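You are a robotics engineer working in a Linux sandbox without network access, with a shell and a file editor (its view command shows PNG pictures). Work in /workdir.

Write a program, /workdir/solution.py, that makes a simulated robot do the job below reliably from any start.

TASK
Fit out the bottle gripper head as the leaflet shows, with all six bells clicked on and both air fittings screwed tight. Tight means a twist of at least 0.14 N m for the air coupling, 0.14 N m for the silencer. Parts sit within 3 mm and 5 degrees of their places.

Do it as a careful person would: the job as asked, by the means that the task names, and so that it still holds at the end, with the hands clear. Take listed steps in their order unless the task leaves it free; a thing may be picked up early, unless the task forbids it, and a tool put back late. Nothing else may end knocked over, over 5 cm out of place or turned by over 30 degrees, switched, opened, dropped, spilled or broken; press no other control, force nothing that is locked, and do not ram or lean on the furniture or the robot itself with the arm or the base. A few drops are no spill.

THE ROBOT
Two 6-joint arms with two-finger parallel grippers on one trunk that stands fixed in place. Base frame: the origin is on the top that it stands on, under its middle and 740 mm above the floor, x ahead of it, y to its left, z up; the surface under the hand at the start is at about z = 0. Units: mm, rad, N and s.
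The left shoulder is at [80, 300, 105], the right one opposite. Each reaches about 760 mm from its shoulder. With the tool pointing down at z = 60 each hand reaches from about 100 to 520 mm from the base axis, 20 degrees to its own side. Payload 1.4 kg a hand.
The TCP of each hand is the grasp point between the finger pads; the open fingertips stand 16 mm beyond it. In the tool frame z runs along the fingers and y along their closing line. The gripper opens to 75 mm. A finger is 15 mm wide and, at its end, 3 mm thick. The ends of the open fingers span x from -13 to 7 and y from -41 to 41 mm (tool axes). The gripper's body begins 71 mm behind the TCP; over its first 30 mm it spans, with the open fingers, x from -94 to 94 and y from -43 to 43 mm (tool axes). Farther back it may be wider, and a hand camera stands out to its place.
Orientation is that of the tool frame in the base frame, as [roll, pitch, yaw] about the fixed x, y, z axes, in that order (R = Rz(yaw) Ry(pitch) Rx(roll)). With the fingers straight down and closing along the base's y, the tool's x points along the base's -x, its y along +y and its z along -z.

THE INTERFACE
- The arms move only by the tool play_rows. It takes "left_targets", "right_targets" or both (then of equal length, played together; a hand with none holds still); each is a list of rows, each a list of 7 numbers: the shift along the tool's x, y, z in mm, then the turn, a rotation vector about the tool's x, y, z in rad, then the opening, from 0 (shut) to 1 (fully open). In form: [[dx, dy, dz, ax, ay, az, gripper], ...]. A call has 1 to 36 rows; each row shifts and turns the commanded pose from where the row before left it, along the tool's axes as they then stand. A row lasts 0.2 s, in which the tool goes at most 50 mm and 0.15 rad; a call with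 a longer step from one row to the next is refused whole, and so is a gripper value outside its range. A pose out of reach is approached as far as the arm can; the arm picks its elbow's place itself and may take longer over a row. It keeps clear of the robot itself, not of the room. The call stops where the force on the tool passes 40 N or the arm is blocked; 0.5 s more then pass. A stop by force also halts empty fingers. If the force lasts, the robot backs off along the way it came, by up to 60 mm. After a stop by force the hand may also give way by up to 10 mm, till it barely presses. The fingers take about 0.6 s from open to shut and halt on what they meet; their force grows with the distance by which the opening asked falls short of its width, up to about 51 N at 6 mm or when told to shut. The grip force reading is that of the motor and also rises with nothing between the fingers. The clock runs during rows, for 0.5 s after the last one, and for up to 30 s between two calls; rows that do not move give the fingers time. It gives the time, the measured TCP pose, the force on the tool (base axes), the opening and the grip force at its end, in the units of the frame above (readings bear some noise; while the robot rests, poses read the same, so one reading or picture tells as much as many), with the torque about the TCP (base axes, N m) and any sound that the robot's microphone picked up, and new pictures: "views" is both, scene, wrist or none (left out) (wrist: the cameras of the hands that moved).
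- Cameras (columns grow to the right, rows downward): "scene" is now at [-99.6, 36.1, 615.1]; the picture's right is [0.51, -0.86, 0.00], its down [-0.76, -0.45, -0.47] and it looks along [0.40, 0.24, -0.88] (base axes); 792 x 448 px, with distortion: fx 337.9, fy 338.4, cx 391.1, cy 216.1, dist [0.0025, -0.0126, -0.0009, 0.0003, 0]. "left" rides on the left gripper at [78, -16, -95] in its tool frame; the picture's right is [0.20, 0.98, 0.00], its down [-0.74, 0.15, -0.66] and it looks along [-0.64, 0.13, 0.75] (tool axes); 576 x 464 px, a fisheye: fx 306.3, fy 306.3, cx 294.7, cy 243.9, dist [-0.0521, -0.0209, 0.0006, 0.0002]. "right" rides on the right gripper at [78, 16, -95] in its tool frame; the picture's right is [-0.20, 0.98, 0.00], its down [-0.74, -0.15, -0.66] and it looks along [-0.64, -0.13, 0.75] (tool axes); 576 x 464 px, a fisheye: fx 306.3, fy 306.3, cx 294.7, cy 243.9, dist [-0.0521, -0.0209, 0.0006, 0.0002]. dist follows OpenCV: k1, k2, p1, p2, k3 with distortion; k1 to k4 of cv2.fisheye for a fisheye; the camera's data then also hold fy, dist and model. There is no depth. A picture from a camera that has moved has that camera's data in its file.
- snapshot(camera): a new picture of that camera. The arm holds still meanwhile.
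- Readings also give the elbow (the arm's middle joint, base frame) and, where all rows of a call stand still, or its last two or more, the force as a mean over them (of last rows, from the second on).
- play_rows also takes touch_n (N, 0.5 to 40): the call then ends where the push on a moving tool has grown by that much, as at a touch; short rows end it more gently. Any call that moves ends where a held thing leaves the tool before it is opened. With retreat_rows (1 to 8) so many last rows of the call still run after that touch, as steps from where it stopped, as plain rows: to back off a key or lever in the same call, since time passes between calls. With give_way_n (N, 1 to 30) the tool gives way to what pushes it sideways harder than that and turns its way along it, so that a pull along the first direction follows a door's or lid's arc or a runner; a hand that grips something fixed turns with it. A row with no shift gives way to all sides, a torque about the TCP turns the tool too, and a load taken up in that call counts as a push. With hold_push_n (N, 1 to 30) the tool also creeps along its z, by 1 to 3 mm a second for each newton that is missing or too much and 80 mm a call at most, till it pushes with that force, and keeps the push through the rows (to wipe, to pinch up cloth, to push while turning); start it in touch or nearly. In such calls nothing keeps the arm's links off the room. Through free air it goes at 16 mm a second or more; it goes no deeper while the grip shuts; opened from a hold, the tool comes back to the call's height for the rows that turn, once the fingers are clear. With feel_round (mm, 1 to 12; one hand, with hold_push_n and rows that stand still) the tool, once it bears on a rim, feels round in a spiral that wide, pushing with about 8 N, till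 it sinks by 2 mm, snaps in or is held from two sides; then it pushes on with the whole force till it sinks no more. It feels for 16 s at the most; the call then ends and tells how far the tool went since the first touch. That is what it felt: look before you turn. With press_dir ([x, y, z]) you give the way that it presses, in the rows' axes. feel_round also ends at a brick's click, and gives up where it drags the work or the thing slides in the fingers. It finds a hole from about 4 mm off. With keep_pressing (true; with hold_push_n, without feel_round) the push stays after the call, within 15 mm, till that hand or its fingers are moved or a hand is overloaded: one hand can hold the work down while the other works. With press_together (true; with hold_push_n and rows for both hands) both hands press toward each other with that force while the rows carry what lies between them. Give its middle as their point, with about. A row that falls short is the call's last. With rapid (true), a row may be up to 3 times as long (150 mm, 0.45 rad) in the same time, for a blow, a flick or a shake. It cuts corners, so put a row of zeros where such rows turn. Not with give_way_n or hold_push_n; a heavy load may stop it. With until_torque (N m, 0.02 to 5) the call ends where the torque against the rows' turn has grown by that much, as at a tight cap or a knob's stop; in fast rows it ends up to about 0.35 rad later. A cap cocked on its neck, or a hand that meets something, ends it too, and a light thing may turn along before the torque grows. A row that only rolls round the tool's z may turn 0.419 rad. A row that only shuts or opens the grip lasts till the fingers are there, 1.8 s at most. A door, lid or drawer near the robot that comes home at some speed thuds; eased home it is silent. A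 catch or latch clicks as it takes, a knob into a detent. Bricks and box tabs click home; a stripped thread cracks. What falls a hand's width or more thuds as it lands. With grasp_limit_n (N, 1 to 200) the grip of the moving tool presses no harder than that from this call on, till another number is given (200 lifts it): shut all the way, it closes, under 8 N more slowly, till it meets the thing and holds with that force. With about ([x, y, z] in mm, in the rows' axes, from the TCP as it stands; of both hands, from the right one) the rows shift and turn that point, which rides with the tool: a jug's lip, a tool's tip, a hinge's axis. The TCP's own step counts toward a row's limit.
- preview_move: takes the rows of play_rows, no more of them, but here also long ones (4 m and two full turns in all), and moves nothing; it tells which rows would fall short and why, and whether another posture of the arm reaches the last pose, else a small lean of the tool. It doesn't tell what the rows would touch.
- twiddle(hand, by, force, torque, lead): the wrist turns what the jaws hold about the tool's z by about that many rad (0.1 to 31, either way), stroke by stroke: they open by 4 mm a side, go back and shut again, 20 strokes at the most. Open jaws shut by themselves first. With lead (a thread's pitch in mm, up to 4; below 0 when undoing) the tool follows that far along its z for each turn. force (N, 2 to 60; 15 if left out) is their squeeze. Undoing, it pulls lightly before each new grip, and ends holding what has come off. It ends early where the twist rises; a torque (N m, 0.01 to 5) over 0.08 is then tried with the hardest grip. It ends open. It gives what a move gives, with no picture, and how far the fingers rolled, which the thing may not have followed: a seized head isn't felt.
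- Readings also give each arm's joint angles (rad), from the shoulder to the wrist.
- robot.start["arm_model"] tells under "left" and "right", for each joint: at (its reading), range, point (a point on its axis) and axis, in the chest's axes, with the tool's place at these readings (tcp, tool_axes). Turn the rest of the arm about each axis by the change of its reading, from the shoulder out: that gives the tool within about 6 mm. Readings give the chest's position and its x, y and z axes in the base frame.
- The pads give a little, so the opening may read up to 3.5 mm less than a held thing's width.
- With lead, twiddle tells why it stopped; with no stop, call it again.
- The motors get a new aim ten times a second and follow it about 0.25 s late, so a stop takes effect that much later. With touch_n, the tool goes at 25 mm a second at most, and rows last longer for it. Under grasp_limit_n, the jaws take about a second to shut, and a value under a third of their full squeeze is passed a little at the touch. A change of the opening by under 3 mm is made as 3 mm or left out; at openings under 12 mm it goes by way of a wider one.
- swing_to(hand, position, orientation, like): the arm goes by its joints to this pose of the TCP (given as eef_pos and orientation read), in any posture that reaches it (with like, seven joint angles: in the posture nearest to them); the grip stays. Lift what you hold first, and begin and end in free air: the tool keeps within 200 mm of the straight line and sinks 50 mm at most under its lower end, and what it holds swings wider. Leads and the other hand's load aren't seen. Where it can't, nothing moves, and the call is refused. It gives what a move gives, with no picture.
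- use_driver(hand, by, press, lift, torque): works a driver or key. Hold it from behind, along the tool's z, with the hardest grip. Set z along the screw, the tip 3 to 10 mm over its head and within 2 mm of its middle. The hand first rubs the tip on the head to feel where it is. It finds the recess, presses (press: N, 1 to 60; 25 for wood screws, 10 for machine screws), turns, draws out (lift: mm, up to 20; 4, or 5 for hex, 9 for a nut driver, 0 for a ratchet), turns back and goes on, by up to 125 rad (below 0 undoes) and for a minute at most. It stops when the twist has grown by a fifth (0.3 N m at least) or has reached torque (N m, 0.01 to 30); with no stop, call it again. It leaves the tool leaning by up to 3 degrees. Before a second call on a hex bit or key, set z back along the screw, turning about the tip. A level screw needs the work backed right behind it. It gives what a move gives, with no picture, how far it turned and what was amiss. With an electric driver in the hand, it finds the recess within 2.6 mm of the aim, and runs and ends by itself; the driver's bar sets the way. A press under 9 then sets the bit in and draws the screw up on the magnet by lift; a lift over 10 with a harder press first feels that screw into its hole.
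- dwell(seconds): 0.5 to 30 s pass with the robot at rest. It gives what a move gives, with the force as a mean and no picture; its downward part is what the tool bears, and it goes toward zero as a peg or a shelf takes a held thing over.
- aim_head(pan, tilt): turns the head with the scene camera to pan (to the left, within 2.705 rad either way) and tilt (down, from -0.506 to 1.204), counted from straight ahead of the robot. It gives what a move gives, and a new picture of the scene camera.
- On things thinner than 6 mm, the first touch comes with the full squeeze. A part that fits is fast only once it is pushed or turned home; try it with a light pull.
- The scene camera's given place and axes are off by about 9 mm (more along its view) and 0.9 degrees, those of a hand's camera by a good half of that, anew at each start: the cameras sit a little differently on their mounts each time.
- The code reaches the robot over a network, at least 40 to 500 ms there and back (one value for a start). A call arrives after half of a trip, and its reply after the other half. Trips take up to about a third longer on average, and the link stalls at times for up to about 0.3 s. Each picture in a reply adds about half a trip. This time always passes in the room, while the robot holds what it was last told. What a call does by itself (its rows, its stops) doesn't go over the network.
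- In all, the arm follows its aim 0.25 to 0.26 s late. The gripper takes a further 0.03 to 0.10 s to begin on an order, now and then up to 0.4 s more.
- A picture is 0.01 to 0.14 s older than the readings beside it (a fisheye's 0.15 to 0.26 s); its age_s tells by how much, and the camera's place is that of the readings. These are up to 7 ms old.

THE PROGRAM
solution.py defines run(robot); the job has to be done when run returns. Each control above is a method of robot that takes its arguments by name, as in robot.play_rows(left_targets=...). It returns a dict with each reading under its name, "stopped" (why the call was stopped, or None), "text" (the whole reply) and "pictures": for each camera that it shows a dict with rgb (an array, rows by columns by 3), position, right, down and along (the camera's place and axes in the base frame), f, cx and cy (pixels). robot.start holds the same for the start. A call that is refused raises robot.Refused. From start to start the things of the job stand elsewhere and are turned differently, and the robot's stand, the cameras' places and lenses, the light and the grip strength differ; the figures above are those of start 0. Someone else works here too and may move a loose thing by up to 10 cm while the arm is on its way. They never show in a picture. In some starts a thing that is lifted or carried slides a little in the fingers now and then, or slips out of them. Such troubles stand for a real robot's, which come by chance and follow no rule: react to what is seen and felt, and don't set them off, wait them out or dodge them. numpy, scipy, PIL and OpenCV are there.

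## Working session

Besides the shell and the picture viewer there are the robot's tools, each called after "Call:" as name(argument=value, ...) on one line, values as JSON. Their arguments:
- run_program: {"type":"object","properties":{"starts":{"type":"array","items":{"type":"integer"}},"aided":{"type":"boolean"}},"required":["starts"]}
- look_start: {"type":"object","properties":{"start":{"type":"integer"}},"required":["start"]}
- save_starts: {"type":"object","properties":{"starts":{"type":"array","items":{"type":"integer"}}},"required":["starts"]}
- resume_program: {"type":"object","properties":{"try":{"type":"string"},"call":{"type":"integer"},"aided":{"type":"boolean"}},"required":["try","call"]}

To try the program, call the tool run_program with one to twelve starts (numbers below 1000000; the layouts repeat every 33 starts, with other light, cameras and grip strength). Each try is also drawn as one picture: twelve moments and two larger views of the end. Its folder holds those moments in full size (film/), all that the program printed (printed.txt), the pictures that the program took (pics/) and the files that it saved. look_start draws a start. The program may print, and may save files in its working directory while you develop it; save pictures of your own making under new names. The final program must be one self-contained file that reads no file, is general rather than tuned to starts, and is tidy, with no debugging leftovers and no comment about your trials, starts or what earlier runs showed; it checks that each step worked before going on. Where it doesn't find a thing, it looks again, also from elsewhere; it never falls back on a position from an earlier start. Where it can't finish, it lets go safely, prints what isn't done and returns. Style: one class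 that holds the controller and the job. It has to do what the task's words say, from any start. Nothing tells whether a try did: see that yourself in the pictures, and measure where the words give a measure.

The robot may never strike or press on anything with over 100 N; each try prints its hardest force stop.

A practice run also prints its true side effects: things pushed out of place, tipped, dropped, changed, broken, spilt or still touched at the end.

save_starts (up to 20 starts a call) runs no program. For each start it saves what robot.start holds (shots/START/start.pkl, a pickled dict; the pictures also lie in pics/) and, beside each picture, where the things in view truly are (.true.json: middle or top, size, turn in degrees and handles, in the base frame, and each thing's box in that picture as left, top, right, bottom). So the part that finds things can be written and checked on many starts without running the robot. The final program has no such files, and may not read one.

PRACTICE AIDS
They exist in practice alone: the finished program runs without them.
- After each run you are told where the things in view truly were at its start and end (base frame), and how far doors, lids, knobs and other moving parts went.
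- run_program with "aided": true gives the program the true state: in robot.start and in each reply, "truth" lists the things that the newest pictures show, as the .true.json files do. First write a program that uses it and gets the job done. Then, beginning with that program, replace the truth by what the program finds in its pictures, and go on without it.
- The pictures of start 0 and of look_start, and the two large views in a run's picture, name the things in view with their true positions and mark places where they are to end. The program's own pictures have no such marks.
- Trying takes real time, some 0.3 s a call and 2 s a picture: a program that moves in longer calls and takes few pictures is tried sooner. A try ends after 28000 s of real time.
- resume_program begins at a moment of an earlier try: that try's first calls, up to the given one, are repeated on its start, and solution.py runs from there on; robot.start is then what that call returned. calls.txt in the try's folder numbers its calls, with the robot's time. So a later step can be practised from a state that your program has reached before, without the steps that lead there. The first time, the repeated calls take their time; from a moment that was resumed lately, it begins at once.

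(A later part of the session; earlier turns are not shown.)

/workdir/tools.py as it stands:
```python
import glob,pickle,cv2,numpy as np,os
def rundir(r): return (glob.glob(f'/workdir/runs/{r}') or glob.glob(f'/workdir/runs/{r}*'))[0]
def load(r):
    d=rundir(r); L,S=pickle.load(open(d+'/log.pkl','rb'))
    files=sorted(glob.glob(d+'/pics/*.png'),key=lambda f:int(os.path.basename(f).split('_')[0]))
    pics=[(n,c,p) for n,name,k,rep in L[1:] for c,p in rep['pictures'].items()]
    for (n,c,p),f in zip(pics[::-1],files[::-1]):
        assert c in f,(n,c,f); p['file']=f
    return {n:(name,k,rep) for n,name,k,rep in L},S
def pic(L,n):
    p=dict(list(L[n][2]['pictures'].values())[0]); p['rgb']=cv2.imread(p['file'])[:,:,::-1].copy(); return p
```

```bash
cd /workdir; cat src/f_job.py
```

```text
    def holding(self, hand):
        return self.reply[hand + "_width"] > 1.2 and self.reply[hand + "_finger_force"] > 2.5

    def see_held(self, view):
        """Measures how the part lies in the fingers; it may have slid or swung since it was gripped."""
        kind, tool = self.held.kind, self.tool(view.hand)
        pads = inverse(self.held.pose) @ pose((0, 0, PAD))
        squash = self.held.how.shut / self.held.how.width or 1

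        def fit(swing, covariance):
            T = tool @ hinge(1, swing, (0, 0, PAD)) @ inverse(pads)
            return fit_part(view, kind, T, seen_from(pads, covariance), squash=squash)

        firm = fit(0, spread(0.8, 0.6))
        fits = [firm, fit(0, spread([4, 1, 4], [1.5, 7, 2]))]
        if not any(fit and fit.score > 0.55 for fit in fits):
            fits += [fit(swing, spread([6, 1, 6], [1.5, 7, 2])) for swing in np.arange(-4, 5) * 0.3]
        best = max(filter(None, fits), key=lambda fit: fit.score + 0.05 * (fit is firm), default=None)
        say('  held', [f and round(float(f.score), 2) for f in fits], best and twist(inverse(pads) @ inverse(self.held.pose) @ inverse(tool) @ best.pose @ pads) * [1, 1, 1, 57, 57, 57])  #dev
        if not best or best.score < 0.45:
            return False
        self.held.pose = inverse(tool) @ best.pose
        return True

    # ------------------------------------------------------------ planning

    def cheapest(self, hand, T, opening, room, straight):
        """For tool poses (..., choices, 4, 4): the cost and pose of the best choice."""
        cost = self.rate(hand, T.reshape(-1, 4, 4), opening, room, straight).reshape(T.shape[:-2])
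        return cost.min(-1), np.take_along_axis(T, cost.argmin(-1)[..., None, None, None], -3)[..., 0, :, :]

    def grips(self, hand, thing):
        """For each lean, the cost and tool pose of the best grip on a thing; a finger fits into a bore only leaning outward."""
        how = grasp_for(thing.kind, thing.pose)
        if standing(thing.pose):
            T = pose(thing.pose[:3, 3]) @ standing_grips(hand, thing.kind, YAWS, LEANS[:, None])
        else:
            T = lying_grips(thing.kind, thing.pose, LEANS)
        cost, T = self.cheapest(hand, T, wide_open(how), self.room(hand, thing), 14)
        return np.where(how.aside * LEANS < 0, np.inf, cost) + 3 * (hand != self.working) + 4 * thing.tries, T

    def fits(self, hand, kind, place):
        """For each lean, the cost and tool pose of the best way to seat a part; a fitting needs room to turn."""
        facts = PART[kind]
        T = pose(carry(self.plate, place + [0, 0, facts.seat])) @ standing_grips(hand, kind, YAWS, LEANS[:, None])
        cost = self.rate(hand, T.reshape(-1, 4, 4), facts.upright.width + 10, self.room(hand, socket=place), facts.depth + 13)
        cost = cost.reshape(T.shape[:2])
        cost[(LEANS < -0.3) | (LEANS > 0.6) | (facts.upright.aside * LEANS < 0)] = np.inf
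        if kind in PORTS:
            cost = np.min([np.mean([np.roll(cost, k, 1) for k in range(n + 1)], 0) + 24 / n for n in range(2, 8)], 0)
        return cost.min(1), T[np.arange(len(T)), cost.argmin(1)]

    def open_places(self, kind):
        if kind in PORTS:
            return [PORTS[kind]] * (kind not in self.fitted)
        return [place for place, stage in zip(SOCKETS, self.stages) if stage == LAYERS.index(kind)]

    def free_spots(self, thing, hands, count=40):
        """Free places on the table for a thing that suit these hands best."""
        spots = bench_spots(self.plate, 25, 90)
        gap = clearance(self.room(hands[0], thing), np.insert(spots, 3, 0, 1)[:, None]) - PART[thing.kind].radius
        awkward = sum(abs(np.linalg.norm(spots - shoulder(hand), axis=1) - 370) for hand in hands)
        awkward -= 2 * np.minimum(gap, 90) + np.minimum(inland(self.plate, spots), 260)
        return spots[[k for k in np.argsort(awkward) if gap[k] > 20][:count]]

    def plan(self, kind):
        """The cheapest next carry for such a part: to its place if it can, or else to a better spot."""
        things = [thing for thing in self.things if thing.kind == kind]
        fits = {hand: [(place, *self.fits(hand, kind, place)) for place in self.open_places(kind)] for hand in SIDE}
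        grips = [(hand, thing, *self.grips(hand, thing)) for thing in things for hand in SIDE]
        plans = []

        def best():
            return min((plan for plan in plans if np.isfinite(plan.cost)), key=lambda plan: plan.cost, default=None)

        for hand, thing, cost, T in grips:
            for place, fit_cost, goal in fits[hand] if standing(thing.pose) else ():
                k = np.argmin(cost + fit_cost)
                total = cost[k] + fit_cost[k] - np.linalg.norm(goal[k, :3, 3] - shoulder(hand)) / 40
                plans.append(errand(total, hand, thing, PART[kind].upright, T[k], goal[k], place))
        if not best() or best().cost > 8:
            seating = {hand: np.min([cost for _, cost, _ in fits[hand]], 0) for hand in SIDE}
            for hand, thing, cost, T in sorted(grips, key=lambda grip: grip[2].min())[:2]:
                if np.isfinite(cost.min()):
                    plans += self.plans_aside(hand, thing, cost, T, seating)
        for way in self.plans_out, self.plans_clearing:
            for thing in sorted(things, key=lambda thing: thing.tries):
                if not best():
                    plans += way(thing)
        return best()

    def plans_aside(self, hand, thing, grip_cost, grip, seating):
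        """Ways to set a thing down where it can be seated from; one that lies is stood up, or first laid ready."""
        kind, how, plans = thing.kind, grasp_for(thing.kind, thing.pose), []
        mounter = min(SIDE, key=lambda other: seating[other].min())
        spots = self.free_spots(thing, [hand, mounter])
        onward = np.full(len(spots), 40.0)
        for other in SIDE:
            leans = np.isfinite(seating[other])
            if leans.any():
                yaws = np.arctan2(*(spots - shoulder(other))[:, 1::-1].T)[:, None, None] + [-1, -0.5, 0, 0.5, 1]
                T = pose(spots)[:, None, None] @ standing_grips(other, kind, yaws, LEANS[leans, None])
                cost = self.cheapest(other, T, wide_open(PART[kind].upright), self.room(other, thing), 14)[0]
                onward = np.minimum(onward, (cost + seating[other][leans]).min(1))
        onward += 60 * (np.linalg.norm((spots - middle(thing))[:, :2], axis=1) < 40) * standing(thing.pose)
        room = self.room(hand, thing)
        ready = self.free_spots(thing, [hand])[:20]
        for k in [k for k in np.argsort(grip_cost) if np.isfinite(grip_cost[k])]:
            in_hand = inverse(grip[k]) @ thing.pose
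            tilts = tilt(leaning(0.0, LEANS) @ in_hand)
            if tilts.min() < (0.6 if kind == "pin" else 0.3):
                T = set_downs(kind, in_hand, spots, YAWS[::2], leaning(0.0, LEANS[np.argmin(tilts)]))
                cost = self.rate(hand, T.reshape(-1, 4, 4), wide_open(how), room, 14).reshape(T.shape[:2]) + onward[:, None]
            elif len(plans) < 2:
                T = set_downs(kind, in_hand, ready, YAWS, grip[k])
                again = lying_grips(kind, T @ in_hand, LEANS[-1:])[:, :, 0, 0]
                cost = 50 + sum(self.rate(hand, A.reshape(-1, 4, 4), wide_open(how), room, 14) for A in (T, again))
            else:
                continue
            plans.append(errand(grip_cost[k] + cost.min(), hand, thing, how, grip[k], T.reshape(-1, 4, 4)[cost.argmin()]))
            if standing(thing.pose) and sum(np.isfinite(plan.cost) for plan in plans) == 2:
                break
        return plans

    def odd_grip(self, hand, thing, how, room):
        """The cost and tool pose of the best of many random grips: rolled, high and barely open ones too."""
        draw, count, point = self.random.uniform, 30000, grip_point(how, thing.pose)
        if standing(thing.pose):
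            yaw = np.arctan2(*(point - shoulder(hand))[1::-1]) + 2.3 * draw(-1, 1, count) ** 3
        else:
            yaw = np.arctan2(*thing.pose[1::-1, 2]) + np.pi / 2 * (how is not PART[thing.kind].across)
            yaw += np.pi * (draw(size=count) > 0.5) + 0.3 * draw(-1, 1, count) ** 3
        roll, lift = 0.65 * draw(-1, 1, count) ** 3, draw(0, 4, count)
        T = leaning(yaw, draw(-0.8, 1.2, count)) @ hinge(2, roll)
        T[:, :3, 3] += point + np.outer(lift, (0, 0, 1))
        some = np.flatnonzero(leeway(self.aim(hand, T)) > 0.03)[:1200]
        cost = self.rate(hand, T[some], how.width + 11, room, 10, 0.4) + (roll[some] / 0.12) ** 2 + lift[some] / 2
        return (cost.min(), T[some[cost.argmin()]]) if len(some) else (np.inf, None)

    def plans_out(self, thing, keep_free=None):
        """Ways to draw a thing from a far or cramped spot, or from among some balls, to a free one."""
        plans = []
        for hand, how in product(SIDE, odd_grasps(thing.kind, thing.pose)):
            room = self.room(hand, thing)
            grip_cost, grip = self.odd_grip(hand, thing, how, room)
            if np.isfinite(grip_cost):
                spots = self.free_spots(thing, [hand], 150)
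                spots = spots[np.linalg.norm(spots - middle(thing), axis=1) > 70]
                if keep_free is not None:
                    spots = spots[(np.linalg.norm(spots[:, None] + [0, 0, 40] - keep_free[:, :3], axis=2) - keep_free[:, 3]).min(1) > 60]
                T = set_downs(thing.kind, inverse(grip) @ thing.pose, spots, YAWS, grip).reshape(-1, 4, 4)
                cost = self.rate(hand, T, how.width + 11, room, 10, 0.9) + np.repeat(np.arange(len(spots)) / 30, len(YAWS))
                plans += [errand(grip_cost + cost[k], hand, thing, how, grip, T[k], opening=how.width + 11) for k in np.argsort(cost)[:1]]
        return plans

    def plans_clearing(self, thing):
        """Ways to move something that stands in the way to a thing."""
        plans = []
        for hand, how in product(SIDE, odd_grasps(thing.kind, thing.pose)):
            cost, grip = self.odd_grip(hand, thing, how, self.room(hand, *self.things))
            if np.isfinite(cost):
                path = self.ascents(hand, grip[None], 10)[0]
                swept = self.balls(hand, path, self.aim(hand, path), wide_open(how)).reshape(-1, 4)
                for other in self.things:
                    gap = np.linalg.norm(swept[:, :3] - middle(other), axis=1) - swept[:, 3]
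                    if other is not thing and gap.min() < 1.4 * PART[other.kind].radius + 5:
                        plans += self.plans_out(other, swept)
        return plans
```

```bash
cd /workdir; cat src/g_job.py src/z_run.py
```

```text
    # ------------------------------------------------------------ handling

    def has_room(self, hand, T, opening, room, straight):
        return np.isfinite(self.rate(hand, T[None], opening, room, straight, 0.25)[0])

    def pick(self, plan):
        """Looks at a thing from close by and takes it about as planned; False if it is elsewhere."""
        hand, thing, how, T, opening = plan.hand, plan.thing, plan.how, plan.grip, plan.opening
        kind, planned = thing.kind, thing.pose
        self.opening[hand] = opening
        self.approach(hand, T, 14, 3)
        view = self.look(hand)
        self.survey(view)
        fit = fit_part(view, kind, thing.pose, on_table(thing.pose, 6), self.room(hand, thing), 0.15)
        say('  pick', fit and (round(float(fit.score), 2), fit.pose[:3, 3] - planned[:3, 3]))  #dev
        if not fit or fit.score < 0.55 or np.linalg.norm(fit.pose[:3, 3] - planned[:3, 3]) > 15:
            if thing.tries > 1:
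                self.forget(thing)
                self.suspect(middle(thing), 60, 2.0)
            return False
        thing.pose = fit.pose
        turn = 0 if standing(planned) else np.angle((fit.pose[:2, 2] @ [1, 1j]) / (planned[:2, 2] @ [1, 1j]))
        T = hinge(2, turn, grip_point(how, thing.pose)) @ pose(-grip_point(how, planned)) @ T
        if not self.has_room(hand, T, opening, self.room(hand, thing), 10):
            return False
        self.move(hand, [above(T, 14), above(T, 6)], 15)
        self.move(hand, [T])
        self.settle(hand, T, 2.0)
        width = self.grip(hand, how.shut)
        say('  grip', width, self.reply[hand + '_finger_force'], twist(inverse(T) @ self.tool(hand))[:3])  #dev
        if not self.holding(hand) or abs(width - (how.shut or how.width)) > 4:
            raise RuntimeError(f"the fingers missed a {kind}")
        in_hand = inverse(self.tool(hand)) @ thing.pose
        in_hand = in_hand @ hinge(2, np.arctan2(-in_hand[1, 0], in_hand[1, 1]))
        in_hand[1, 3] -= carry(inverse(self.tool(hand)), grip_point(how, thing.pose))[1] + SIDE[hand] * how.aside
        self.held = Record(kind=kind, pose=in_hand, how=how)
        self.forget(thing)
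        T, away = self.tool(hand), out_from_under(self.plate, middle(thing), PART[kind].radius + 5)
        if away.any():
            self.move(hand, [above(T, 4), pose(away) @ above(T, 6)], 6)
        self.move(hand, [pose(away) @ above(T, 14)])
        return True

    def let_go(self, hand, opening, lift):
        """Opens the fingers and lifts them clear."""
        self.held = None
        self.grip(hand, opening)
        self.move(hand, [above(self.tool(hand), lift)])

    def put_down(self, hand, T):
        """Sets the held part on the table at about this tool pose."""
        kind, opening = self.held.kind, self.held.how.width + 11
        self.approach(hand, T, 14, 3)
        view = self.look(hand)
        self.see_held(view)
        self.survey(view)
        T = above(T, -carry(T @ self.held.pose, np.vstack(hoops(kind)))[:, 2].min())
        if not self.has_room(hand, T, opening, self.room(hand), 10):
            raise RuntimeError(f"there is no room to set a {kind} down")
        self.move(hand, [above(T, 14), above(T, 6)], 15)
        self.glide(hand, [above(T, -2)], 4, touch_n=5)
        rep(self, hand, T, 'down')  #dev
        if self.height(hand, T) > 7:
            raise RuntimeError(f"a {kind} does not come down to the table")
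        rest = self.tool(hand) @ self.held.pose
        if tilt(rest) < 0.7:
            rest = pose(rest[:3, 3] * [1, 1, 0])
        self.things.append(Record(kind=kind, pose=rest, distance=300.0, tries=0))
        self.let_go(hand, opening, 14)

    def set_aside(self, hand):
        """Sets the held part down on a free spot: standing if it can, or else lying."""
        kind, tilts = self.held.kind, tilt(leaning(0.0, LEANS) @ self.held.pose)
        lean = LEANS[np.argmin(tilts if tilts.min() < 0.3 else abs(tilts - np.pi / 2) + 0.3 * abs(LEANS))]
        T = set_downs(kind, self.held.pose, self.free_spots(self.held, [hand]), YAWS[::2], leaning(0.0, lean)).reshape(-1, 4, 4)
        self.put_down(hand, T[np.argmin(self.rate(hand, T, wide_open(self.held.how), self.room(hand), 14))])

    # ------------------------------------------------------------ fitting

    def line_up(self, hand, place, T):
        """Brings the held part over its place by eye; gives the tool's pose for the part seated."""
        facts = PART[self.held.kind]
        for _ in range(3):
            view = self.look(hand)
            plate = self.see_plate(view)
            say('  plate', plate is not None and carry(inverse(self.plate) @ plate, place + [0, 0, 50]) - place - [0, 0, 50])  #dev
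            self.see_held(view)
            part_pose = righted(self.tool(hand) @ self.held.pose)
            part_pose[:3, 3] = carry(self.plate if plate is None else plate, place + [0, 0, facts.seat])
            T = part_pose @ inverse(self.held.pose)
            miss = twist(inverse(self.tool(hand)) @ above(T, facts.depth + 13))
            held, self.held = self.held, None
            fine, self.held = self.has_room(hand, T, facts.upright.width + 10, self.room(hand, socket=place), facts.depth + 13), held
            if not fine:
                raise RuntimeError(f"a {held.kind} has slid too far in the fingers")
            if np.linalg.norm(miss[:3]) < 8 and np.linalg.norm(miss[3:]) < 0.1:
                break
            self.move(hand, [above(T, facts.depth + 13)])
        for height in 8, 4, 2.5, 1.5:
            self.move(hand, [above(T, facts.depth + height)])
            if height < 8 and np.linalg.norm((self.tool(hand) - T)[:2, 3]) < 1.2:
                break
        rep(self, hand, above(T, facts.depth + 3), 'over')  #dev
        return T

    def height(self, hand, T):
        return self.tool(hand)[2, 3] - T[2, 3]

    def lower(self, hand, T):
        """Lowers the held part gently into its place; False if it catches on the way."""
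        facts = PART[self.held.kind]
        for _ in range(5):
            before = self.height(hand, T)
            self.glide(hand, [above(T, max(facts.rest - 2, min(before, facts.depth) - 22))], 5, touch_n=6)
            rep(self, hand, T, 'lower')  #dev
            if not self.holding(hand) or not facts.rest + 2.5 < self.height(hand, T) < before - 1:
                break
        return self.holding(hand) and self.height(hand, T) < 8

    def insert(self, hand, place, T):
        """Puts the held part in its place, feeling for the way if it catches; gives the tool's seated pose."""
        kind, facts = self.held.kind, PART[self.held.kind]
        self.approach(hand, T, facts.depth + 13, 2)
        for attempt in range(3):
            T = self.line_up(hand, place, T)
            if self.lower(hand, T):
                return T
            if (attempt or kind != "pin") and self.holding(hand):
                self.play(hand, rest=4, feel_round=4, hold_push_n=8, press_dir=(-T[2, :3]).tolist())
                say(self.reply['text'][-300:]); rep(self, hand, T, 'felt')  #dev
                if self.height(hand, T) < 8:
                    return above(self.tool(hand), -self.height(hand, T))
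            if not self.holding(hand):
                break
            self.move(hand, [above(self.tool(hand), facts.depth + 13 - self.height(hand, T))])
        raise RuntimeError(f"a {kind} does not go in")

    def press(self, hand):
        """Pushes down, harder and harder, till something snaps, and takes the push off again."""
        start, pushed = self.tool(hand), 0.0
        while not self.snapped and pushed < 30 and self.reply[hand + "_wrist_force"][2] < 31:
            step = 3.0 if pushed else 8.0
            if self.play(hand, [above(self.reading(hand), -step)]):
                return
            pushed += step
            rep(self, hand, start, 'press')  #dev
        self.play(hand, [above(self.reading(hand), pushed + self.height(hand, start))])
        rep(self, hand, start, 'eased')  #dev

    def click(self, hand, T):
        """Clicks the held bell on; if the fingers slide on it, presses it home by its funnel."""
        top = above(self.tool(hand) @ self.held.pose, -self.height(hand, T)) @ pose((0, 0, PART["bell"].height))
        self.held = None
        self.press(hand)
        self.let_go(hand, PART["bell"].upright.width + 10, PART["bell"].depth + 6 - self.height(hand, T))
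        for _ in range(2):
            if not self.snapped:
                over = pose(top[:3, 3] + [0, 0, 16] - carry(T, (0, 0, PAD))) @ T
                self.opening[hand] = 36
                self.move(hand, [above(over, 5)])
                self.move(hand, [over])
                self.glide(hand, [above(over, -30)], 5, touch_n=6)
                rep(self, hand, over, 'funnel')  #dev
                self.press(hand)
                self.move(hand, [above(over, 5)])
        return self.snapped

    def screw(self, hand, place, T):
        """Screws the held fitting down in strokes, then slowly till the twist shows that it is tight."""
        kind, axis = self.held.kind, carry(T @ self.held.pose, (0, 0, 0))
        opening, self.held = PART[kind].upright.width + 10, None

        def turned(angles, height):
            return hinge(2, angles, axis + [0, 0, height]) @ pose(-axis) @ T

        def twist_read():
            return self.reply[hand + "_torque"][2]

        angles = np.arange(-16, 17) * 0.132
        poses = turned(angles, 0)
        q = self.aim(hand, poses)
        free = leeway(q) > LEEWAY
        free[free] = clearance(self.room(hand, socket=place), self.balls(hand, poses[free], q[free], opening)) > 4
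        last = max([-1, *np.flatnonzero(~free[:15])]) + 1
        first = min([last + 16, *np.flatnonzero(~free[17:]) + 17]) - 1
        stroke, idle, total, stiff = angles[last:16][::-1], [], 0.0, False
        say('  stroke', angles[first], angles[last])  #dev
        self.play(hand, [above(self.reading(hand), -3)])
        while total < 45:
            self.grip(hand, 0, 32 if stiff else 22)
            if stiff:
                twists = []
                for angle in np.linspace(angles[first], angles[last], 2 * (first - last) + 1)[2:14]:
                    if self.glide(hand, turned([angle], 0)):
                        break
                    twists.append(twist_read() - np.clip(np.median(idle or [0.06]), 0, 0.15))
                    if sum(t > TIGHT for t in twists) >= 2:
                        break
                say('  twists', np.array(twists))  #dev
                if sum(t > TIGHT for t in twists) >= 2 or sum(t > 0.7 * TIGHT for t in twists) >= 5:
                    self.let_go(hand, opening, 40)
                    return True
                stiff = False
            else:
                start = self.tool(hand)
                stiff = self.glide(hand, turned(stroke, max(3.5 - 0.3 * total, -0.5)), until_torque=0.15)
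                rep(self, hand, turned(angles[last], 0), 'stroke %.1f' % total)  #dev
                idle += [twist_read()] * (not stiff)
                stiff = stiff or twist_read() > 0.2
            now = twist(self.tool(hand) @ inverse(T))[5]
            total += max((angles[first] if len(idle) > 1 or total else 0) - now, 0.3)
            self.grip(hand, opening)
            height = max(5 - 0.3 * total, 1)
            self.move(hand, turned(np.r_[angles[(angles > now) & (angles < angles[first])], angles[first]], height))
            self.settle(hand, turned(angles[first], height), 1.5)
            stroke = angles[last:first][::-1]
        self.let_go(hand, opening, 40)
        return False

    def sits(self, hand, kind, place):
        """Looks whether a part sits in its place; one that does not is noted as loose."""
        view = self.look(hand)
        plate = self.see_plate(view)
        base = (self.plate if plate is None else plate) @ pose(place)
        seat = above(base, PART[kind].seat)
        if kind == "pin":
            blue, a = colour_masks(view)["pin"], np.arange(36) * np.pi / 18
            stem = pixels(view, carry(seat, [(0, 0, z) for z in range(24, 35)]))
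            rim = pixels(view, carry(base, np.column_stack([22 * np.cos(a), 22 * np.sin(a), 0 * a + RIM_TOP])))
            say('  sits', lookup(blue, stem).mean(), lookup(blue, rim).mean())  #dev
            if lookup(blue, stem).mean() > 0.6 and lookup(blue, rim).mean() < 0.25:
                return True
        else:
            screens = [(PORT.get(kind, SOCKET), np.array([0, 0, -PART[kind].seat]))]
            fit = fit_part(view, kind, seat, spread([1, 1, 4], 1.5), screens=screens)
            say('  sits', fit and (round(float(fit.score), 2), twist(inverse(seat) @ fit.pose) * [1, 1, 1, 57, 57, 57]))  #dev
            if fit and fit.score > 0.5 and np.linalg.norm(fit.pose[:3, 3] - seat[:3, 3]) < 3 and tilt(fit.pose) < 0.09:
                return True
        return False

    def mount(self, hand, place, T):
        """Puts the held part in its place, makes it fast and checks it."""
        kind, facts = self.held.kind, PART[self.held.kind]
        self.snapped = False
        T = self.insert(hand, place, T)
        if kind == "bell":
            fast = self.click(hand, T)
        elif kind in PORTS:
            fast = self.screw(hand, place, T)
        else:
            fast = self.let_go(hand, facts.upright.width + (8 if facts.upright.aside else 10), facts.depth + 6) is None
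        if kind in PORTS:
            self.fitted.append(kind)
        else:
            self.stages[[socket is place for socket in SOCKETS].index(True)] += 1
        if not (self.sits(hand, kind, place) and fast):
            say('  NOT SEATED?', kind, fast)  #dev

    # ------------------------------------------------------------ the leaflet's steps

    def advance(self, kind):
        """Does one carry toward mounting a part of this kind, or looks for one."""
        self.search()
        checkpoint(self)  #dev
        plan = self.plan(kind)
        if plan is None:
            say(kind, 'no plan, missing', self.missing(kind)); things(self)  #dev
            self.park()
            self.unseen[:] = 1
        elif plan.hand != self.working:
            self.take_over(plan.hand)
        else:
            say(kind, plan.hand, 'cost %.1f' % plan.cost, plan.thing.pose[:3, 3].round(), int(np.degrees(tilt(plan.thing.pose))), '->', plan.goal[:3, 3].round() if plan.place is None else plan.place, 'lean', int(np.degrees(np.arccos(-plan.grip[2, 2]))), 't', self.reply['time'])  #dev
            plan.thing.tries += 1
            if self.pick(plan):
                if plan.place is None:
                    self.put_down(plan.hand, plan.goal)
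                else:
                    self.mount(plan.hand, plan.place, plan.goal)

    def recover(self):
        """After a mishap: frees the hand, lifts it, and looks for what it has lost."""
        hand = self.working
        if hand is None:
            return
        self.play(hand, rest=2)
        if self.held and not self.holding(hand):
            self.held = None
            self.unseen[:] = 0.5
        if not self.held:
            self.grip(hand, self.reply[hand + "_width"] + 12)
        near = self.tool(hand)[:3, 3] * [1, 1, 0]
        clear = above(self.tool(hand), 25)
        if clear[2, 3] < CRUISING and leeway(self.aim(hand, clear)) > 0:
            self.glide(hand, [clear])
        if self.held:
            self.set_aside(hand)
        else:
            self.suspect(near, 150, 2.0)
            self.inspect(near)

    def fit_all(self, kind):
        """Mounts all parts of a kind; False if that fails time and again."""
        fruitless, troubled = 0, False
        while self.open_places(kind) and fruitless < 14:
            count = len(self.open_places(kind))
            try:
                if troubled:
                    self.recover()
                troubled = False
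                self.advance(kind)
            except (RuntimeError, self.robot.Refused) as mishap:
                print("Trying again:", mishap)
                troubled = True
            fruitless = 0 if len(self.open_places(kind)) < count else fruitless + 1
        return not self.open_places(kind)

    def work(self):
        try:
            self.find_workplace()
            things(self)  #dev
            all(self.fit_all(kind) for kind in PART)
            if self.held:
                self.recover()
            self.park()
        except (RuntimeError, self.robot.Refused) as mishap:
            print("Stopped:", mishap)
        undone = [kind for kind in PART if (min(self.stages) <= LAYERS.index(kind) if kind in LAYERS else kind not in self.fitted)]
        print("Not done: " + ", ".join(undone) if undone else "The head is fitted out.")


def run(robot):
    Job(robot).work()
```

```bash
cd /workdir; cat dev.py build.py calls.py crop.py sh.sh; ls runs | tail -15; ls runs/018_start27; cat runs/018_start27/say.txt | head -120
```

```text
# ================= development hooks =================
import pickle as _pk, time as _tm, base64 as _b64, zlib as _zl, os as _os, traceback as _tb
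np.set_printoptions(precision=2, suppress=True, linewidth=190)
_LOG = []
_N = [_FIRST]
_VIEW = [None]
_FITS = []
_MISHAPS = [0]
def say(*a):
    print(f'[{_N[0]}]', *a, flush=True)
def _flush():
    v = _VIEW[0]
    if v is not None and _FITS:
        im = cv2.resize(np.clip(v.rgb, 0, 255).astype(np.uint8)[:, :, ::-1], None, fx=2, fy=2, interpolation=cv2.INTER_CUBIC)
        for uv, hits, score in _FITS:
            if score < .45: continue
            for u, h in zip(uv, hits):
                cv2.circle(im, tuple(np.rint((u + .5) * 2 - .5).astype(int).tolist()), 1, (0, 255, 0) if h else (255, 0, 255), -1)
            cv2.putText(im, '%.2f' % score, tuple((uv.mean(0) * 2).astype(int).tolist()), 0, .5, (255, 255, 0), 1)
        cv2.imwrite(f'{_OUT}fit{v.n:04d}.jpg', im, [1, 80])
    _FITS.clear()
_develop = develop
def develop(p):
    _flush(); v = _develop(p); v.n = _N[0]; _VIEW[0] = v; return v
_locate = locate
def locate(view, *a):
    f = _locate(view, *a)
    if f is not None: _FITS.append((f.uv, f.hits, f.score))
    return f
class Spy:
    def __init__(s, r): s.r = r; s.start = r.start; s.Refused = r.Refused; s.keep('start', {}, r.start)
    def keep(s, name, k, rep):
        d = {a: b for a, b in rep.items() if a != 'pictures'}
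        d['pictures'] = {c: {a: b for a, b in p.items() if a != 'rgb'} for c, p in (rep.get('pictures') or {}).items()}
        _LOG.append((_N[0], name, k, d))
    def __getattr__(s, name):
        def f(**k):
            _N[0] += 1
            if _LOG[-1][3]['time'] > _CAP or _MISHAPS[0] > _MOST: raise KeyError('cap')
            rep = getattr(s.r, name)(**k); s.keep(name, k, rep)
            if rep.get('stopped') and 'changed by as much' not in rep['stopped']: say('stopped:', rep['stopped'][:150])
            if rep.get('heard') and rep['heard']!='snap': say('heard:', rep['heard'])
            return rep
        return f
_STATES = {}
def checkpoint(job):
    _STATES[_N[0]] = _pk.dumps({k: v for k, v in job.__dict__.items() if k not in ('robot', 'reply')})
def run(robot):
    job = Job(Spy(robot)); t = _tm.process_time(); t0 = _tm.time()
    if _STATE: job.__dict__.update(_pk.loads(_zl.decompress(_b64.b64decode(_STATE)))); Job.find_workplace = lambda s: None
    try:
        (globals().get('experiment') or Job.work)(job)
    except Exception:
        print(_tb.format_exc())
    finally:
        _flush()
        _pk.dump((_LOG, _STATES), open(_OUT + 'log.pkl', 'wb'))
        say('cpu %.0f wall %.0f sim %.0f' % (_tm.process_time() - t, _tm.time() - t0, job.reply['time']))
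def things(job):
    for k in PART: say(k,[(*t.pose[:3,3].round().astype(int).tolist(),int(np.degrees(tilt(t.pose))),int(t.distance)) for t in job.things if t.kind==k])
def arms(job,h):
    e=job.errors[h]; s=np.sqrt(np.diag(job.doubt[h])); k=np.r_[[57.3]*6,1,1,1,[57.3]*3,1,1,1,[57.3]*7]
    say(h,e*k,'\n   +-',s*k)
def rep(job,h,T,tag=''):
    r=job.reply; t=job.tool(h)
    say('  ',tag,'off',(t[:3,3]-T[:3,3]).round(1),np.degrees(twist(t@inverse(T))[3:]).round(1),'F',r[h+'_wrist_force'],'Mz',r[h+'_torque'][2],'w',r[h+'_width'],r[h+'_finger_force'],r.get('heard') or '','T' if r['stopped'] else '')
_out = open(_OUT + 'say.txt', 'w')
_print = print
def say(*a):
    _print(f'[{_N[0]}]', *a, file=_out, flush=True)
def print(*a):
    say('!!', *a); _MISHAPS[0] += 1
    if 'again' not in str(a[0]): _print(f'[{_N[0]}]', _MISHAPS[0] - 1, 'mishaps;', *[str(x)[-200:] for x in a], flush=True)
"""build.py [final] [exp=file] [from=run:call]"""
import sys,glob,pickle,zlib,base64
def build(args):
    src=''.join(open(f).read() for f in sorted(glob.glob('/workdir/src/*.py')))
    if 'final' in args: return ''.join(l for l in src.splitlines(True) if not l.rstrip().endswith('#dev'))
    o=dict(a.split('=') for a in args if '=' in a); first,state=0,''
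    if 'from' in o:
        r,c=o['from'].split(':'); first=int(c); S=pickle.load(open(glob.glob(f'/workdir/runs/{r}*/log.pkl')[0],'rb'))[1]
        if first not in S: print(sorted(S))
        state=base64.b64encode(zlib.compress(S[first])).decode()
    src+=f'\n_FIRST={first}\n_STATE={state!r}\n_OUT={o.get("out","")!r}\n_CAP={o.get("cap",3000)}\n_MOST={o.get("most",25)}\n'+open('/workdir/dev.py').read()
    if 'exp' in o: src+=open('/workdir/'+o['exp']).read()
    return src
if __name__=='__main__':
    s=build(sys.argv[1:]); compile(s,'solution.py','exec'); open('/workdir/solution.py','w').write(s)
import sys
from tools import *
np.set_printoptions(precision=2,suppress=True,linewidth=200)
L,S=load(sys.argv[1])
for n in range(int(sys.argv[2]),int(sys.argv[3])+1):
    name,k,r=L[n]; h='left' if 'left_targets' in k else 'right'; rows=k.get(h+'_targets',[])
    print(n,h[0] if rows else name,len(rows),rows and round(rows[-1][6]*75),r[h+'_eef_pos'],np.delete(r[h+'_joint angles'],2).round(2),'w',r[h+'_width'],r[h+'_finger_force'],'F',r[h+'_wrist_force'],(r['stopped'] or '')[17:70],r.get('heard') or '')
import sys,os
from tools import *
from mont import mont
run=rundir(sys.argv[1]); cols=int(sys.argv[2]); mode=sys.argv[3]; L,_=load(sys.argv[1])
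ims=[]
for n in sys.argv[4:]:
    raw=n.endswith('r'); n=int(n.rstrip('r'))
    f=f'{run}/fit{n:04d}.jpg'
    im=cv2.imread(f) if os.path.exists(f) and not raw else cv2.resize(pic(L,n)['rgb'][:,:,::-1],None,fx=2,fy=2,interpolation=cv2.INTER_CUBIC)
    if mode=='c': im=im[200:600,370:770].copy()
    elif mode=='m': im=cv2.resize(im[60:760,200:960],None,fx=.6,fy=.6,interpolation=cv2.INTER_AREA)
    else: im=cv2.resize(im,None,fx=.5,fy=.5,interpolation=cv2.INTER_AREA)
    cv2.putText(im,str(n),(3,16),0,.6,(0,255,255),2); ims.append(im)
mont(ims,cols,'/workdir/v/a.png')
#!/bin/bash
awk -F'[][]' -v a=$2 -v b=$3 '$2>=a && $2<=b' runs/$1/say.txt | cut -c1-${4:-160}
017_start5
017_start6
017_start8
018_start0
018_start1
018_start12
018_start19
018_start2
018_start21
018_start22
018_start27
018_start5
018_start6
018_start7
018_start8
calls.txt
film
film.png
fit0005.jpg
fit0006.jpg
fit0008.jpg
fit0010.jpg
fit0012.jpg
fit0014.jpg
fit0016.jpg
fit0018.jpg
fit0020.jpg
fit0022.jpg
fit0025.jpg
fit0033.jpg
fit0042.jpg
fit0046.jpg
fit0055.jpg
fit0062.jpg
fit0066.jpg
fit0075.jpg
fit0082.jpg
fit0086.jpg
fit0094.jpg
fit0102.jpg
fit0106.jpg
fit0115.jpg
fit0123.jpg
fit0131.jpg
fit0138.jpg
fit0142.jpg
fit0155.jpg
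fit0168.jpg
fit0178.jpg
fit0182.jpg
fit0195.jpg
fit0208.jpg
fit0218.jpg
fit0222.jpg
fit0235.jpg
fit0248.jpg
log.pkl
pics
printed.txt
say.txt
solution.py
[5] pin [(589, -580, 0, 0, 1080), (575, -509, 0, 0, 1036), (476, -174, 0, 0, 856), (348, -671, 0, 0, 1006), (370, -380, 0, 0, 858), (222, -257, 0, 0, 740)]
[5] sleeve [(481, -487, 0, 0, 968), (464, -396, 0, 0, 917), (320, -496, 0, 0, 889), (234, -395, 0, 0, 800)]
[5] bell [(596, 195, -1, 0, 950), (420, -13, -1, 0, 806), (419, 136, -1, 0, 820), (194, 60, -1, 0, 692), (226, 339, -1, 0, 786), (95, 80, 0, 0, 661)]
[5] coupling [(328, 144, 14, 90, 757)]
[5] silencer [(431, -163, 13, 90, 816)]
[5] search [ 206. -709.   20.] 1.0 {'sleeve': 2}
[6] search [ 241. -709.   20.] 1.0 {'sleeve': 2}
[20] search [ 171. -534.   20.] 1.0 {'sleeve': 1}
[22] pin right cost -8.6 [ 477. -172.   -2.] 0 -> [41.26 82.52  0.  ] lean 9 t 66.4
[25]   pick (0.97, array([-1.21, -0.12,  2.1 ]))
[28]   grip 12.5 53.1 [ 0.31  0.34 -0.78]
[33]   plate [ 0.03 -0.11  0.17]
[33]   held [0.86, 0.95] [ 1.79 -0.1  -0.53 -0.16 -1.61  0.05]
[36]    over off [ 0.6  1.  -0.9] [-0.5  0.2  0.1] F [-0.8, -2.1, 0.2] Mz 0.04 w 12.5 53.2  
[37]    lower off [-0.6  1.1 22. ] [-0.4  0.5  0. ] F [-2.2, -1.2, -1.6] Mz 0.01 w 12.5 53.3  T
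[38]    lower off [ 0.2 -0.3  4.1] [-0.1  0.4 -0.2] F [-1.7, 0.1, 0.7] Mz 0.01 w 12.5 52.3  
[39]    lower off [-1.3 -0.4  0.8] [ 0.   0.4 -0.1] F [-2.1, -1.1, 0.3] Mz 0.03 w 12.5 53.0  T
[42]   sits 1.0 0.0
[42] pin right cost -6.8 [ 349. -669.   -1.] 0 -> [41.26  0.    0.  ] lean 20 t 97.3
[46]   pick (0.9, array([0.32, 0.33, 0.55]))
[50]   grip 12.5 52.4 [-1.53 -1.18  1.22]
[55]   plate [-0.3   0.83 -0.26]
[55]   held [0.75, 0.91] [ 2.11  0.04 -0.15 -0.08 -3.28  0.06]
[57]    over off [-1.1 -0.3  2. ] [0.  0.1 0.1] F [0.0, 0.5, 0.6] Mz -0.01 w 12.5 53.6  
[58]    lower off [-0.8  0.8  3.3] [-0.   0.3  0.3] F [-1.2, -0.2, 0.9] Mz 0.02 w 12.5 52.9  
[59]    lower off [-0.5 -0.   1.1] [-0.   0.3 -0.1] F [0.4, -0.1, 2.0] Mz -0.01 w 12.5 52.7  T
[62]   sits 1.0 0.0
[62] pin right cost -6.3 [ 372. -382.   -2.] 0 -> [ 41.26 -82.52   0.  ] lean 0 t 131.7
[66]   pick (0.89, array([-2.71,  0.01,  0.91]))
[69]   grip 12.7 52.9 [ 0.12 -1.18  0.68]
[75]   plate [-0.1   0.1   0.06]
[75]   held [0.97, 0.99] [-0.34 -0.26 -0.53  0.   -0.11  0.  ]
[77]    over off [-0.7  0.6  0.2] [-0.   0.2  0.2] F [1.0, -0.9, -0.1] Mz 0.0 w 12.7 52.9  
[78]    lower off [-0.3  0.   5.9] [-0.1  0.2  0.1] F [0.1, 0.6, 0.2] Mz 0.02 w 12.7 53.1  
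[79]    lower off [ 0.2 -0.1 -1.5] [-0.   0.1 -0. ] F [-0.5, 0.6, 1.1] Mz -0.06 w 12.7 52.8  T
[82]   sits 1.0 0.0
[82] pin right cost -3.8 [ 577. -507.   -0.] 0 -> [-41.26  82.52   0.  ] lean 29 t 164.4
[86]   pick (0.95, array([0.44, 2.08, 1.07]))
[89]   grip 12.5 52.8 [-0.48  0.28  1.1 ]
[94]   plate [-0.04 -0.26 -0.14]
[94]   held [0.78, 0.93] [ 2.58  0.19 -0.96  0.65 -4.88 -0.65]
[97]    over off [ 0.1 -0.9 -0.4] [-0.1  0.2 -0.1] F [-0.1, 0.1, 0.4] Mz 0.01 w 12.5 53.4  
[98]    lower off [-1.7  1.   3.4] [0.1 0.  0.5] F [0.8, -0.4, 0.3] Mz -0.03 w 12.5 53.1  
[99]    lower off [-0.4  0.2  0.6] [0.1 0.2 0.2] F [-2.2, -1.2, 0.3] Mz 0.02 w 12.5 53.1  T
[102]   sits 1.0 0.0
[102] pin right cost 6.0 [ 592. -577.    0.] 0 -> [ 392. -477.   31.] lean 38 t 197.0
[106]   pick (0.84, array([ 0.84, -1.11,  0.72]))
[110]   grip 12.5 52.8 [-1.44  1.17 -0.46]
[115]   held [0.56, 0.94] [ 2.18  0.17 -3.73  0.23 -4.58 -0.32]
[117]    down off [ 2.1 -1.2  2.4] [-0.4 -0.9 -0.2] F [1.7, 0.2, 0.4] Mz -0.01 w 12.5 53.1  T
[119] pin right cost -5.8 [ 397. -480.    0.] 0 -> [-41.26   0.     0.  ] lean 9 t 226.3
[123]   pick (0.96, array([-0.03,  0.1 ,  0.05]))
[126]   grip 12.5 53.1 [0.58 0.48 0.48]
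[131]   plate [-0.37  0.27 -0.25]
[131]   held [0.84, 0.94] [ 1.02 -0.   -0.72  0.29 -1.43 -0.09]
[133]    over off [-0.9  0.2  1.2] [0.  0.3 0.3] F [-0.4, 0.0, 0.3] Mz 0.0 w 12.5 53.1  
[134]    lower off [ 0.2 -0.6  4. ] [-0.1  0.2  0.1] F [0.3, -0.3, 0.3] Mz -0.03 w 12.5 53.0  
[135]    lower off [ 0.2 -0.1  0.7] [-0.1  0.2  0.1] F [0.9, 1.0, 1.2] Mz 0.04 w 12.5 52.8  T
[138]   sits 1.0 0.0
[138] pin right cost 38.6 [ 222. -256.   -0.] 0 -> [ 293. -575.   32.] lean 41 t 255.7
[142]   pick (0.85, array([-1.3 , -1.15, -0.46]))
[148]   grip 0.0 40.6 [-47.46   4.08 -52.43]
[148] !! Trying again: the fingers missed a pin
[151] pin right cost 24.1 [ 220. -257.   -1.] 0 -> [ 293. -576.   33.] lean 38 t 276.7
[155]   pick (0.84, array([-0.09,  0.42, -0.24]))
[161]   grip 0.0 40.8 [-35.01   1.9  -49.6 ]
[161] !! Trying again: the fingers missed a pin
[164] pin right cost 24.5 [ 220. -257.   -1.] 0 -> [ 294. -576.   33.] lean 30 t 298.7
[168]   pick (0.8, array([ 1.36, -0.19,  1.01]))
[174]   grip 0.0 41.0 [-23.77  -3.37 -44.07]
[174] !! Trying again: the fingers missed a pin
[177] search [ 173. -219.   20.] 2.0 {'sleeve': 1}
[178] pin right cost 50.2 [ 222. -257.    0.] 0 -> [ 294. -577.   36.] lean 23 t 323.0
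[182]   pick (0.9, array([-0.57,  0.48,  0.17]))
[188]   grip 0.0 40.8 [ -5.81   3.5  -14.78]
[188] !! Trying again: the fingers missed a pin
[191] pin right cost 31.3 [ 221. -257.    0.] 0 -> [ 294. -576.   35.] lean 30 t 344.8
[195]   pick (0.87, array([ 0.22, -0.09,  0.39]))
[201]   grip 0.0 41.1 [-15.04   0.99 -25.79]
[201] !! Trying again: the fingers missed a pin
[204] pin right cost 30.0 [ 221. -257.    1.] 0 -> [ 294. -576.   35.] lean 30 t 366.0
[208]   pick (0.88, array([-0.13, -0.22, -0.27]))
[214]   grip 0.0 40.5 [-21.62  -4.5  -42.1 ]
[214] !! Trying again: the fingers missed a pin
[217] search [ 173. -219.   20.] 2.0 {'sleeve': 1}
[218] pin right cost 28.9 [ 221. -257.    0.] 0 -> [ 293. -576.   34.] lean 34 t 388.8
[222]   pick (0.88, array([-0.51,  0.3 , -0.65]))
[228]   grip 0.0 40.3 [-26.09   3.67 -38.94]
[228] !! Trying again: the fingers missed a pin
[231] pin right cost 24.2 [ 221. -257.   -0.] 0 -> [ 293. -576.   35.] lean 36 t 409.2
[235]   pick (0.91, array([-0.34, -0.7 , -0.38]))
[241]   grip 0.0 40.9 [-34.66  -1.06 -48.88]
[241] !! Trying again: the fingers missed a pin
[244] pin right cost 25.0 [ 220. -257.   -1.] 0 -> [ 293. -575.   32.] lean 41 t 429.9
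[248]   pick (0.87, array([ 0.09,  0.11, -0.1 ]))
[254]   grip 0.0 40.8 [-49.89  -1.6  -55.57]
[254] !! Trying again: the fingers missed a pin
[255] !! Traceback (most recent call last):
  File "solution.py", line 1819, in run
    (globals().get('experiment') or Job.work)(job)
    ~~~~~~~~~~~~~~~~~~~~~~~~~~~~~~~~~~~~~~~~~^^^^^
  File "solution.py", line 1748, in work
    all(self.fit_all(kind) for kind in PART)
    ~~~^^^^^^^^^^^^^^^^^^^^^^^^^^^^^^^^^^^^^
  File "solution.py", line 1748, in <genexpr>
    all(self.fit_all(kind) for kind in PART)
        ~~~~~~~~~~~~^^^^^^
  File "solution.py", line 1735, in fit_all
    self.recover()
    ~~~~~~~~~~~~^^
  File "solution.py", line 1712, in recover
    self.play(hand, rest=2)
    ~~~~~~~~~^^^^^^^^^^^^^^
  File "solution.py", line 861, in play
    self.reply = self.robot.play_rows(**{hand + "_targets": rows[first:first + 36]}, **options)
                 ~~~~~~~~~~~~~~~~~~~~^^^^^^^^^^^^^^^^^^^^^^^^^^^^^^^^^^^^^^^^^^^^^^^^^^^^^^^^^^
  File "solution.py", line 1806, in f
    if _LOG[-1][3]['time'] > _CAP or _MISHAPS[0] > _MOST: raise KeyError('cap')
                                                          ^^^^^^^^^^^^^^^^^^^^^
KeyError: 'cap'
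```

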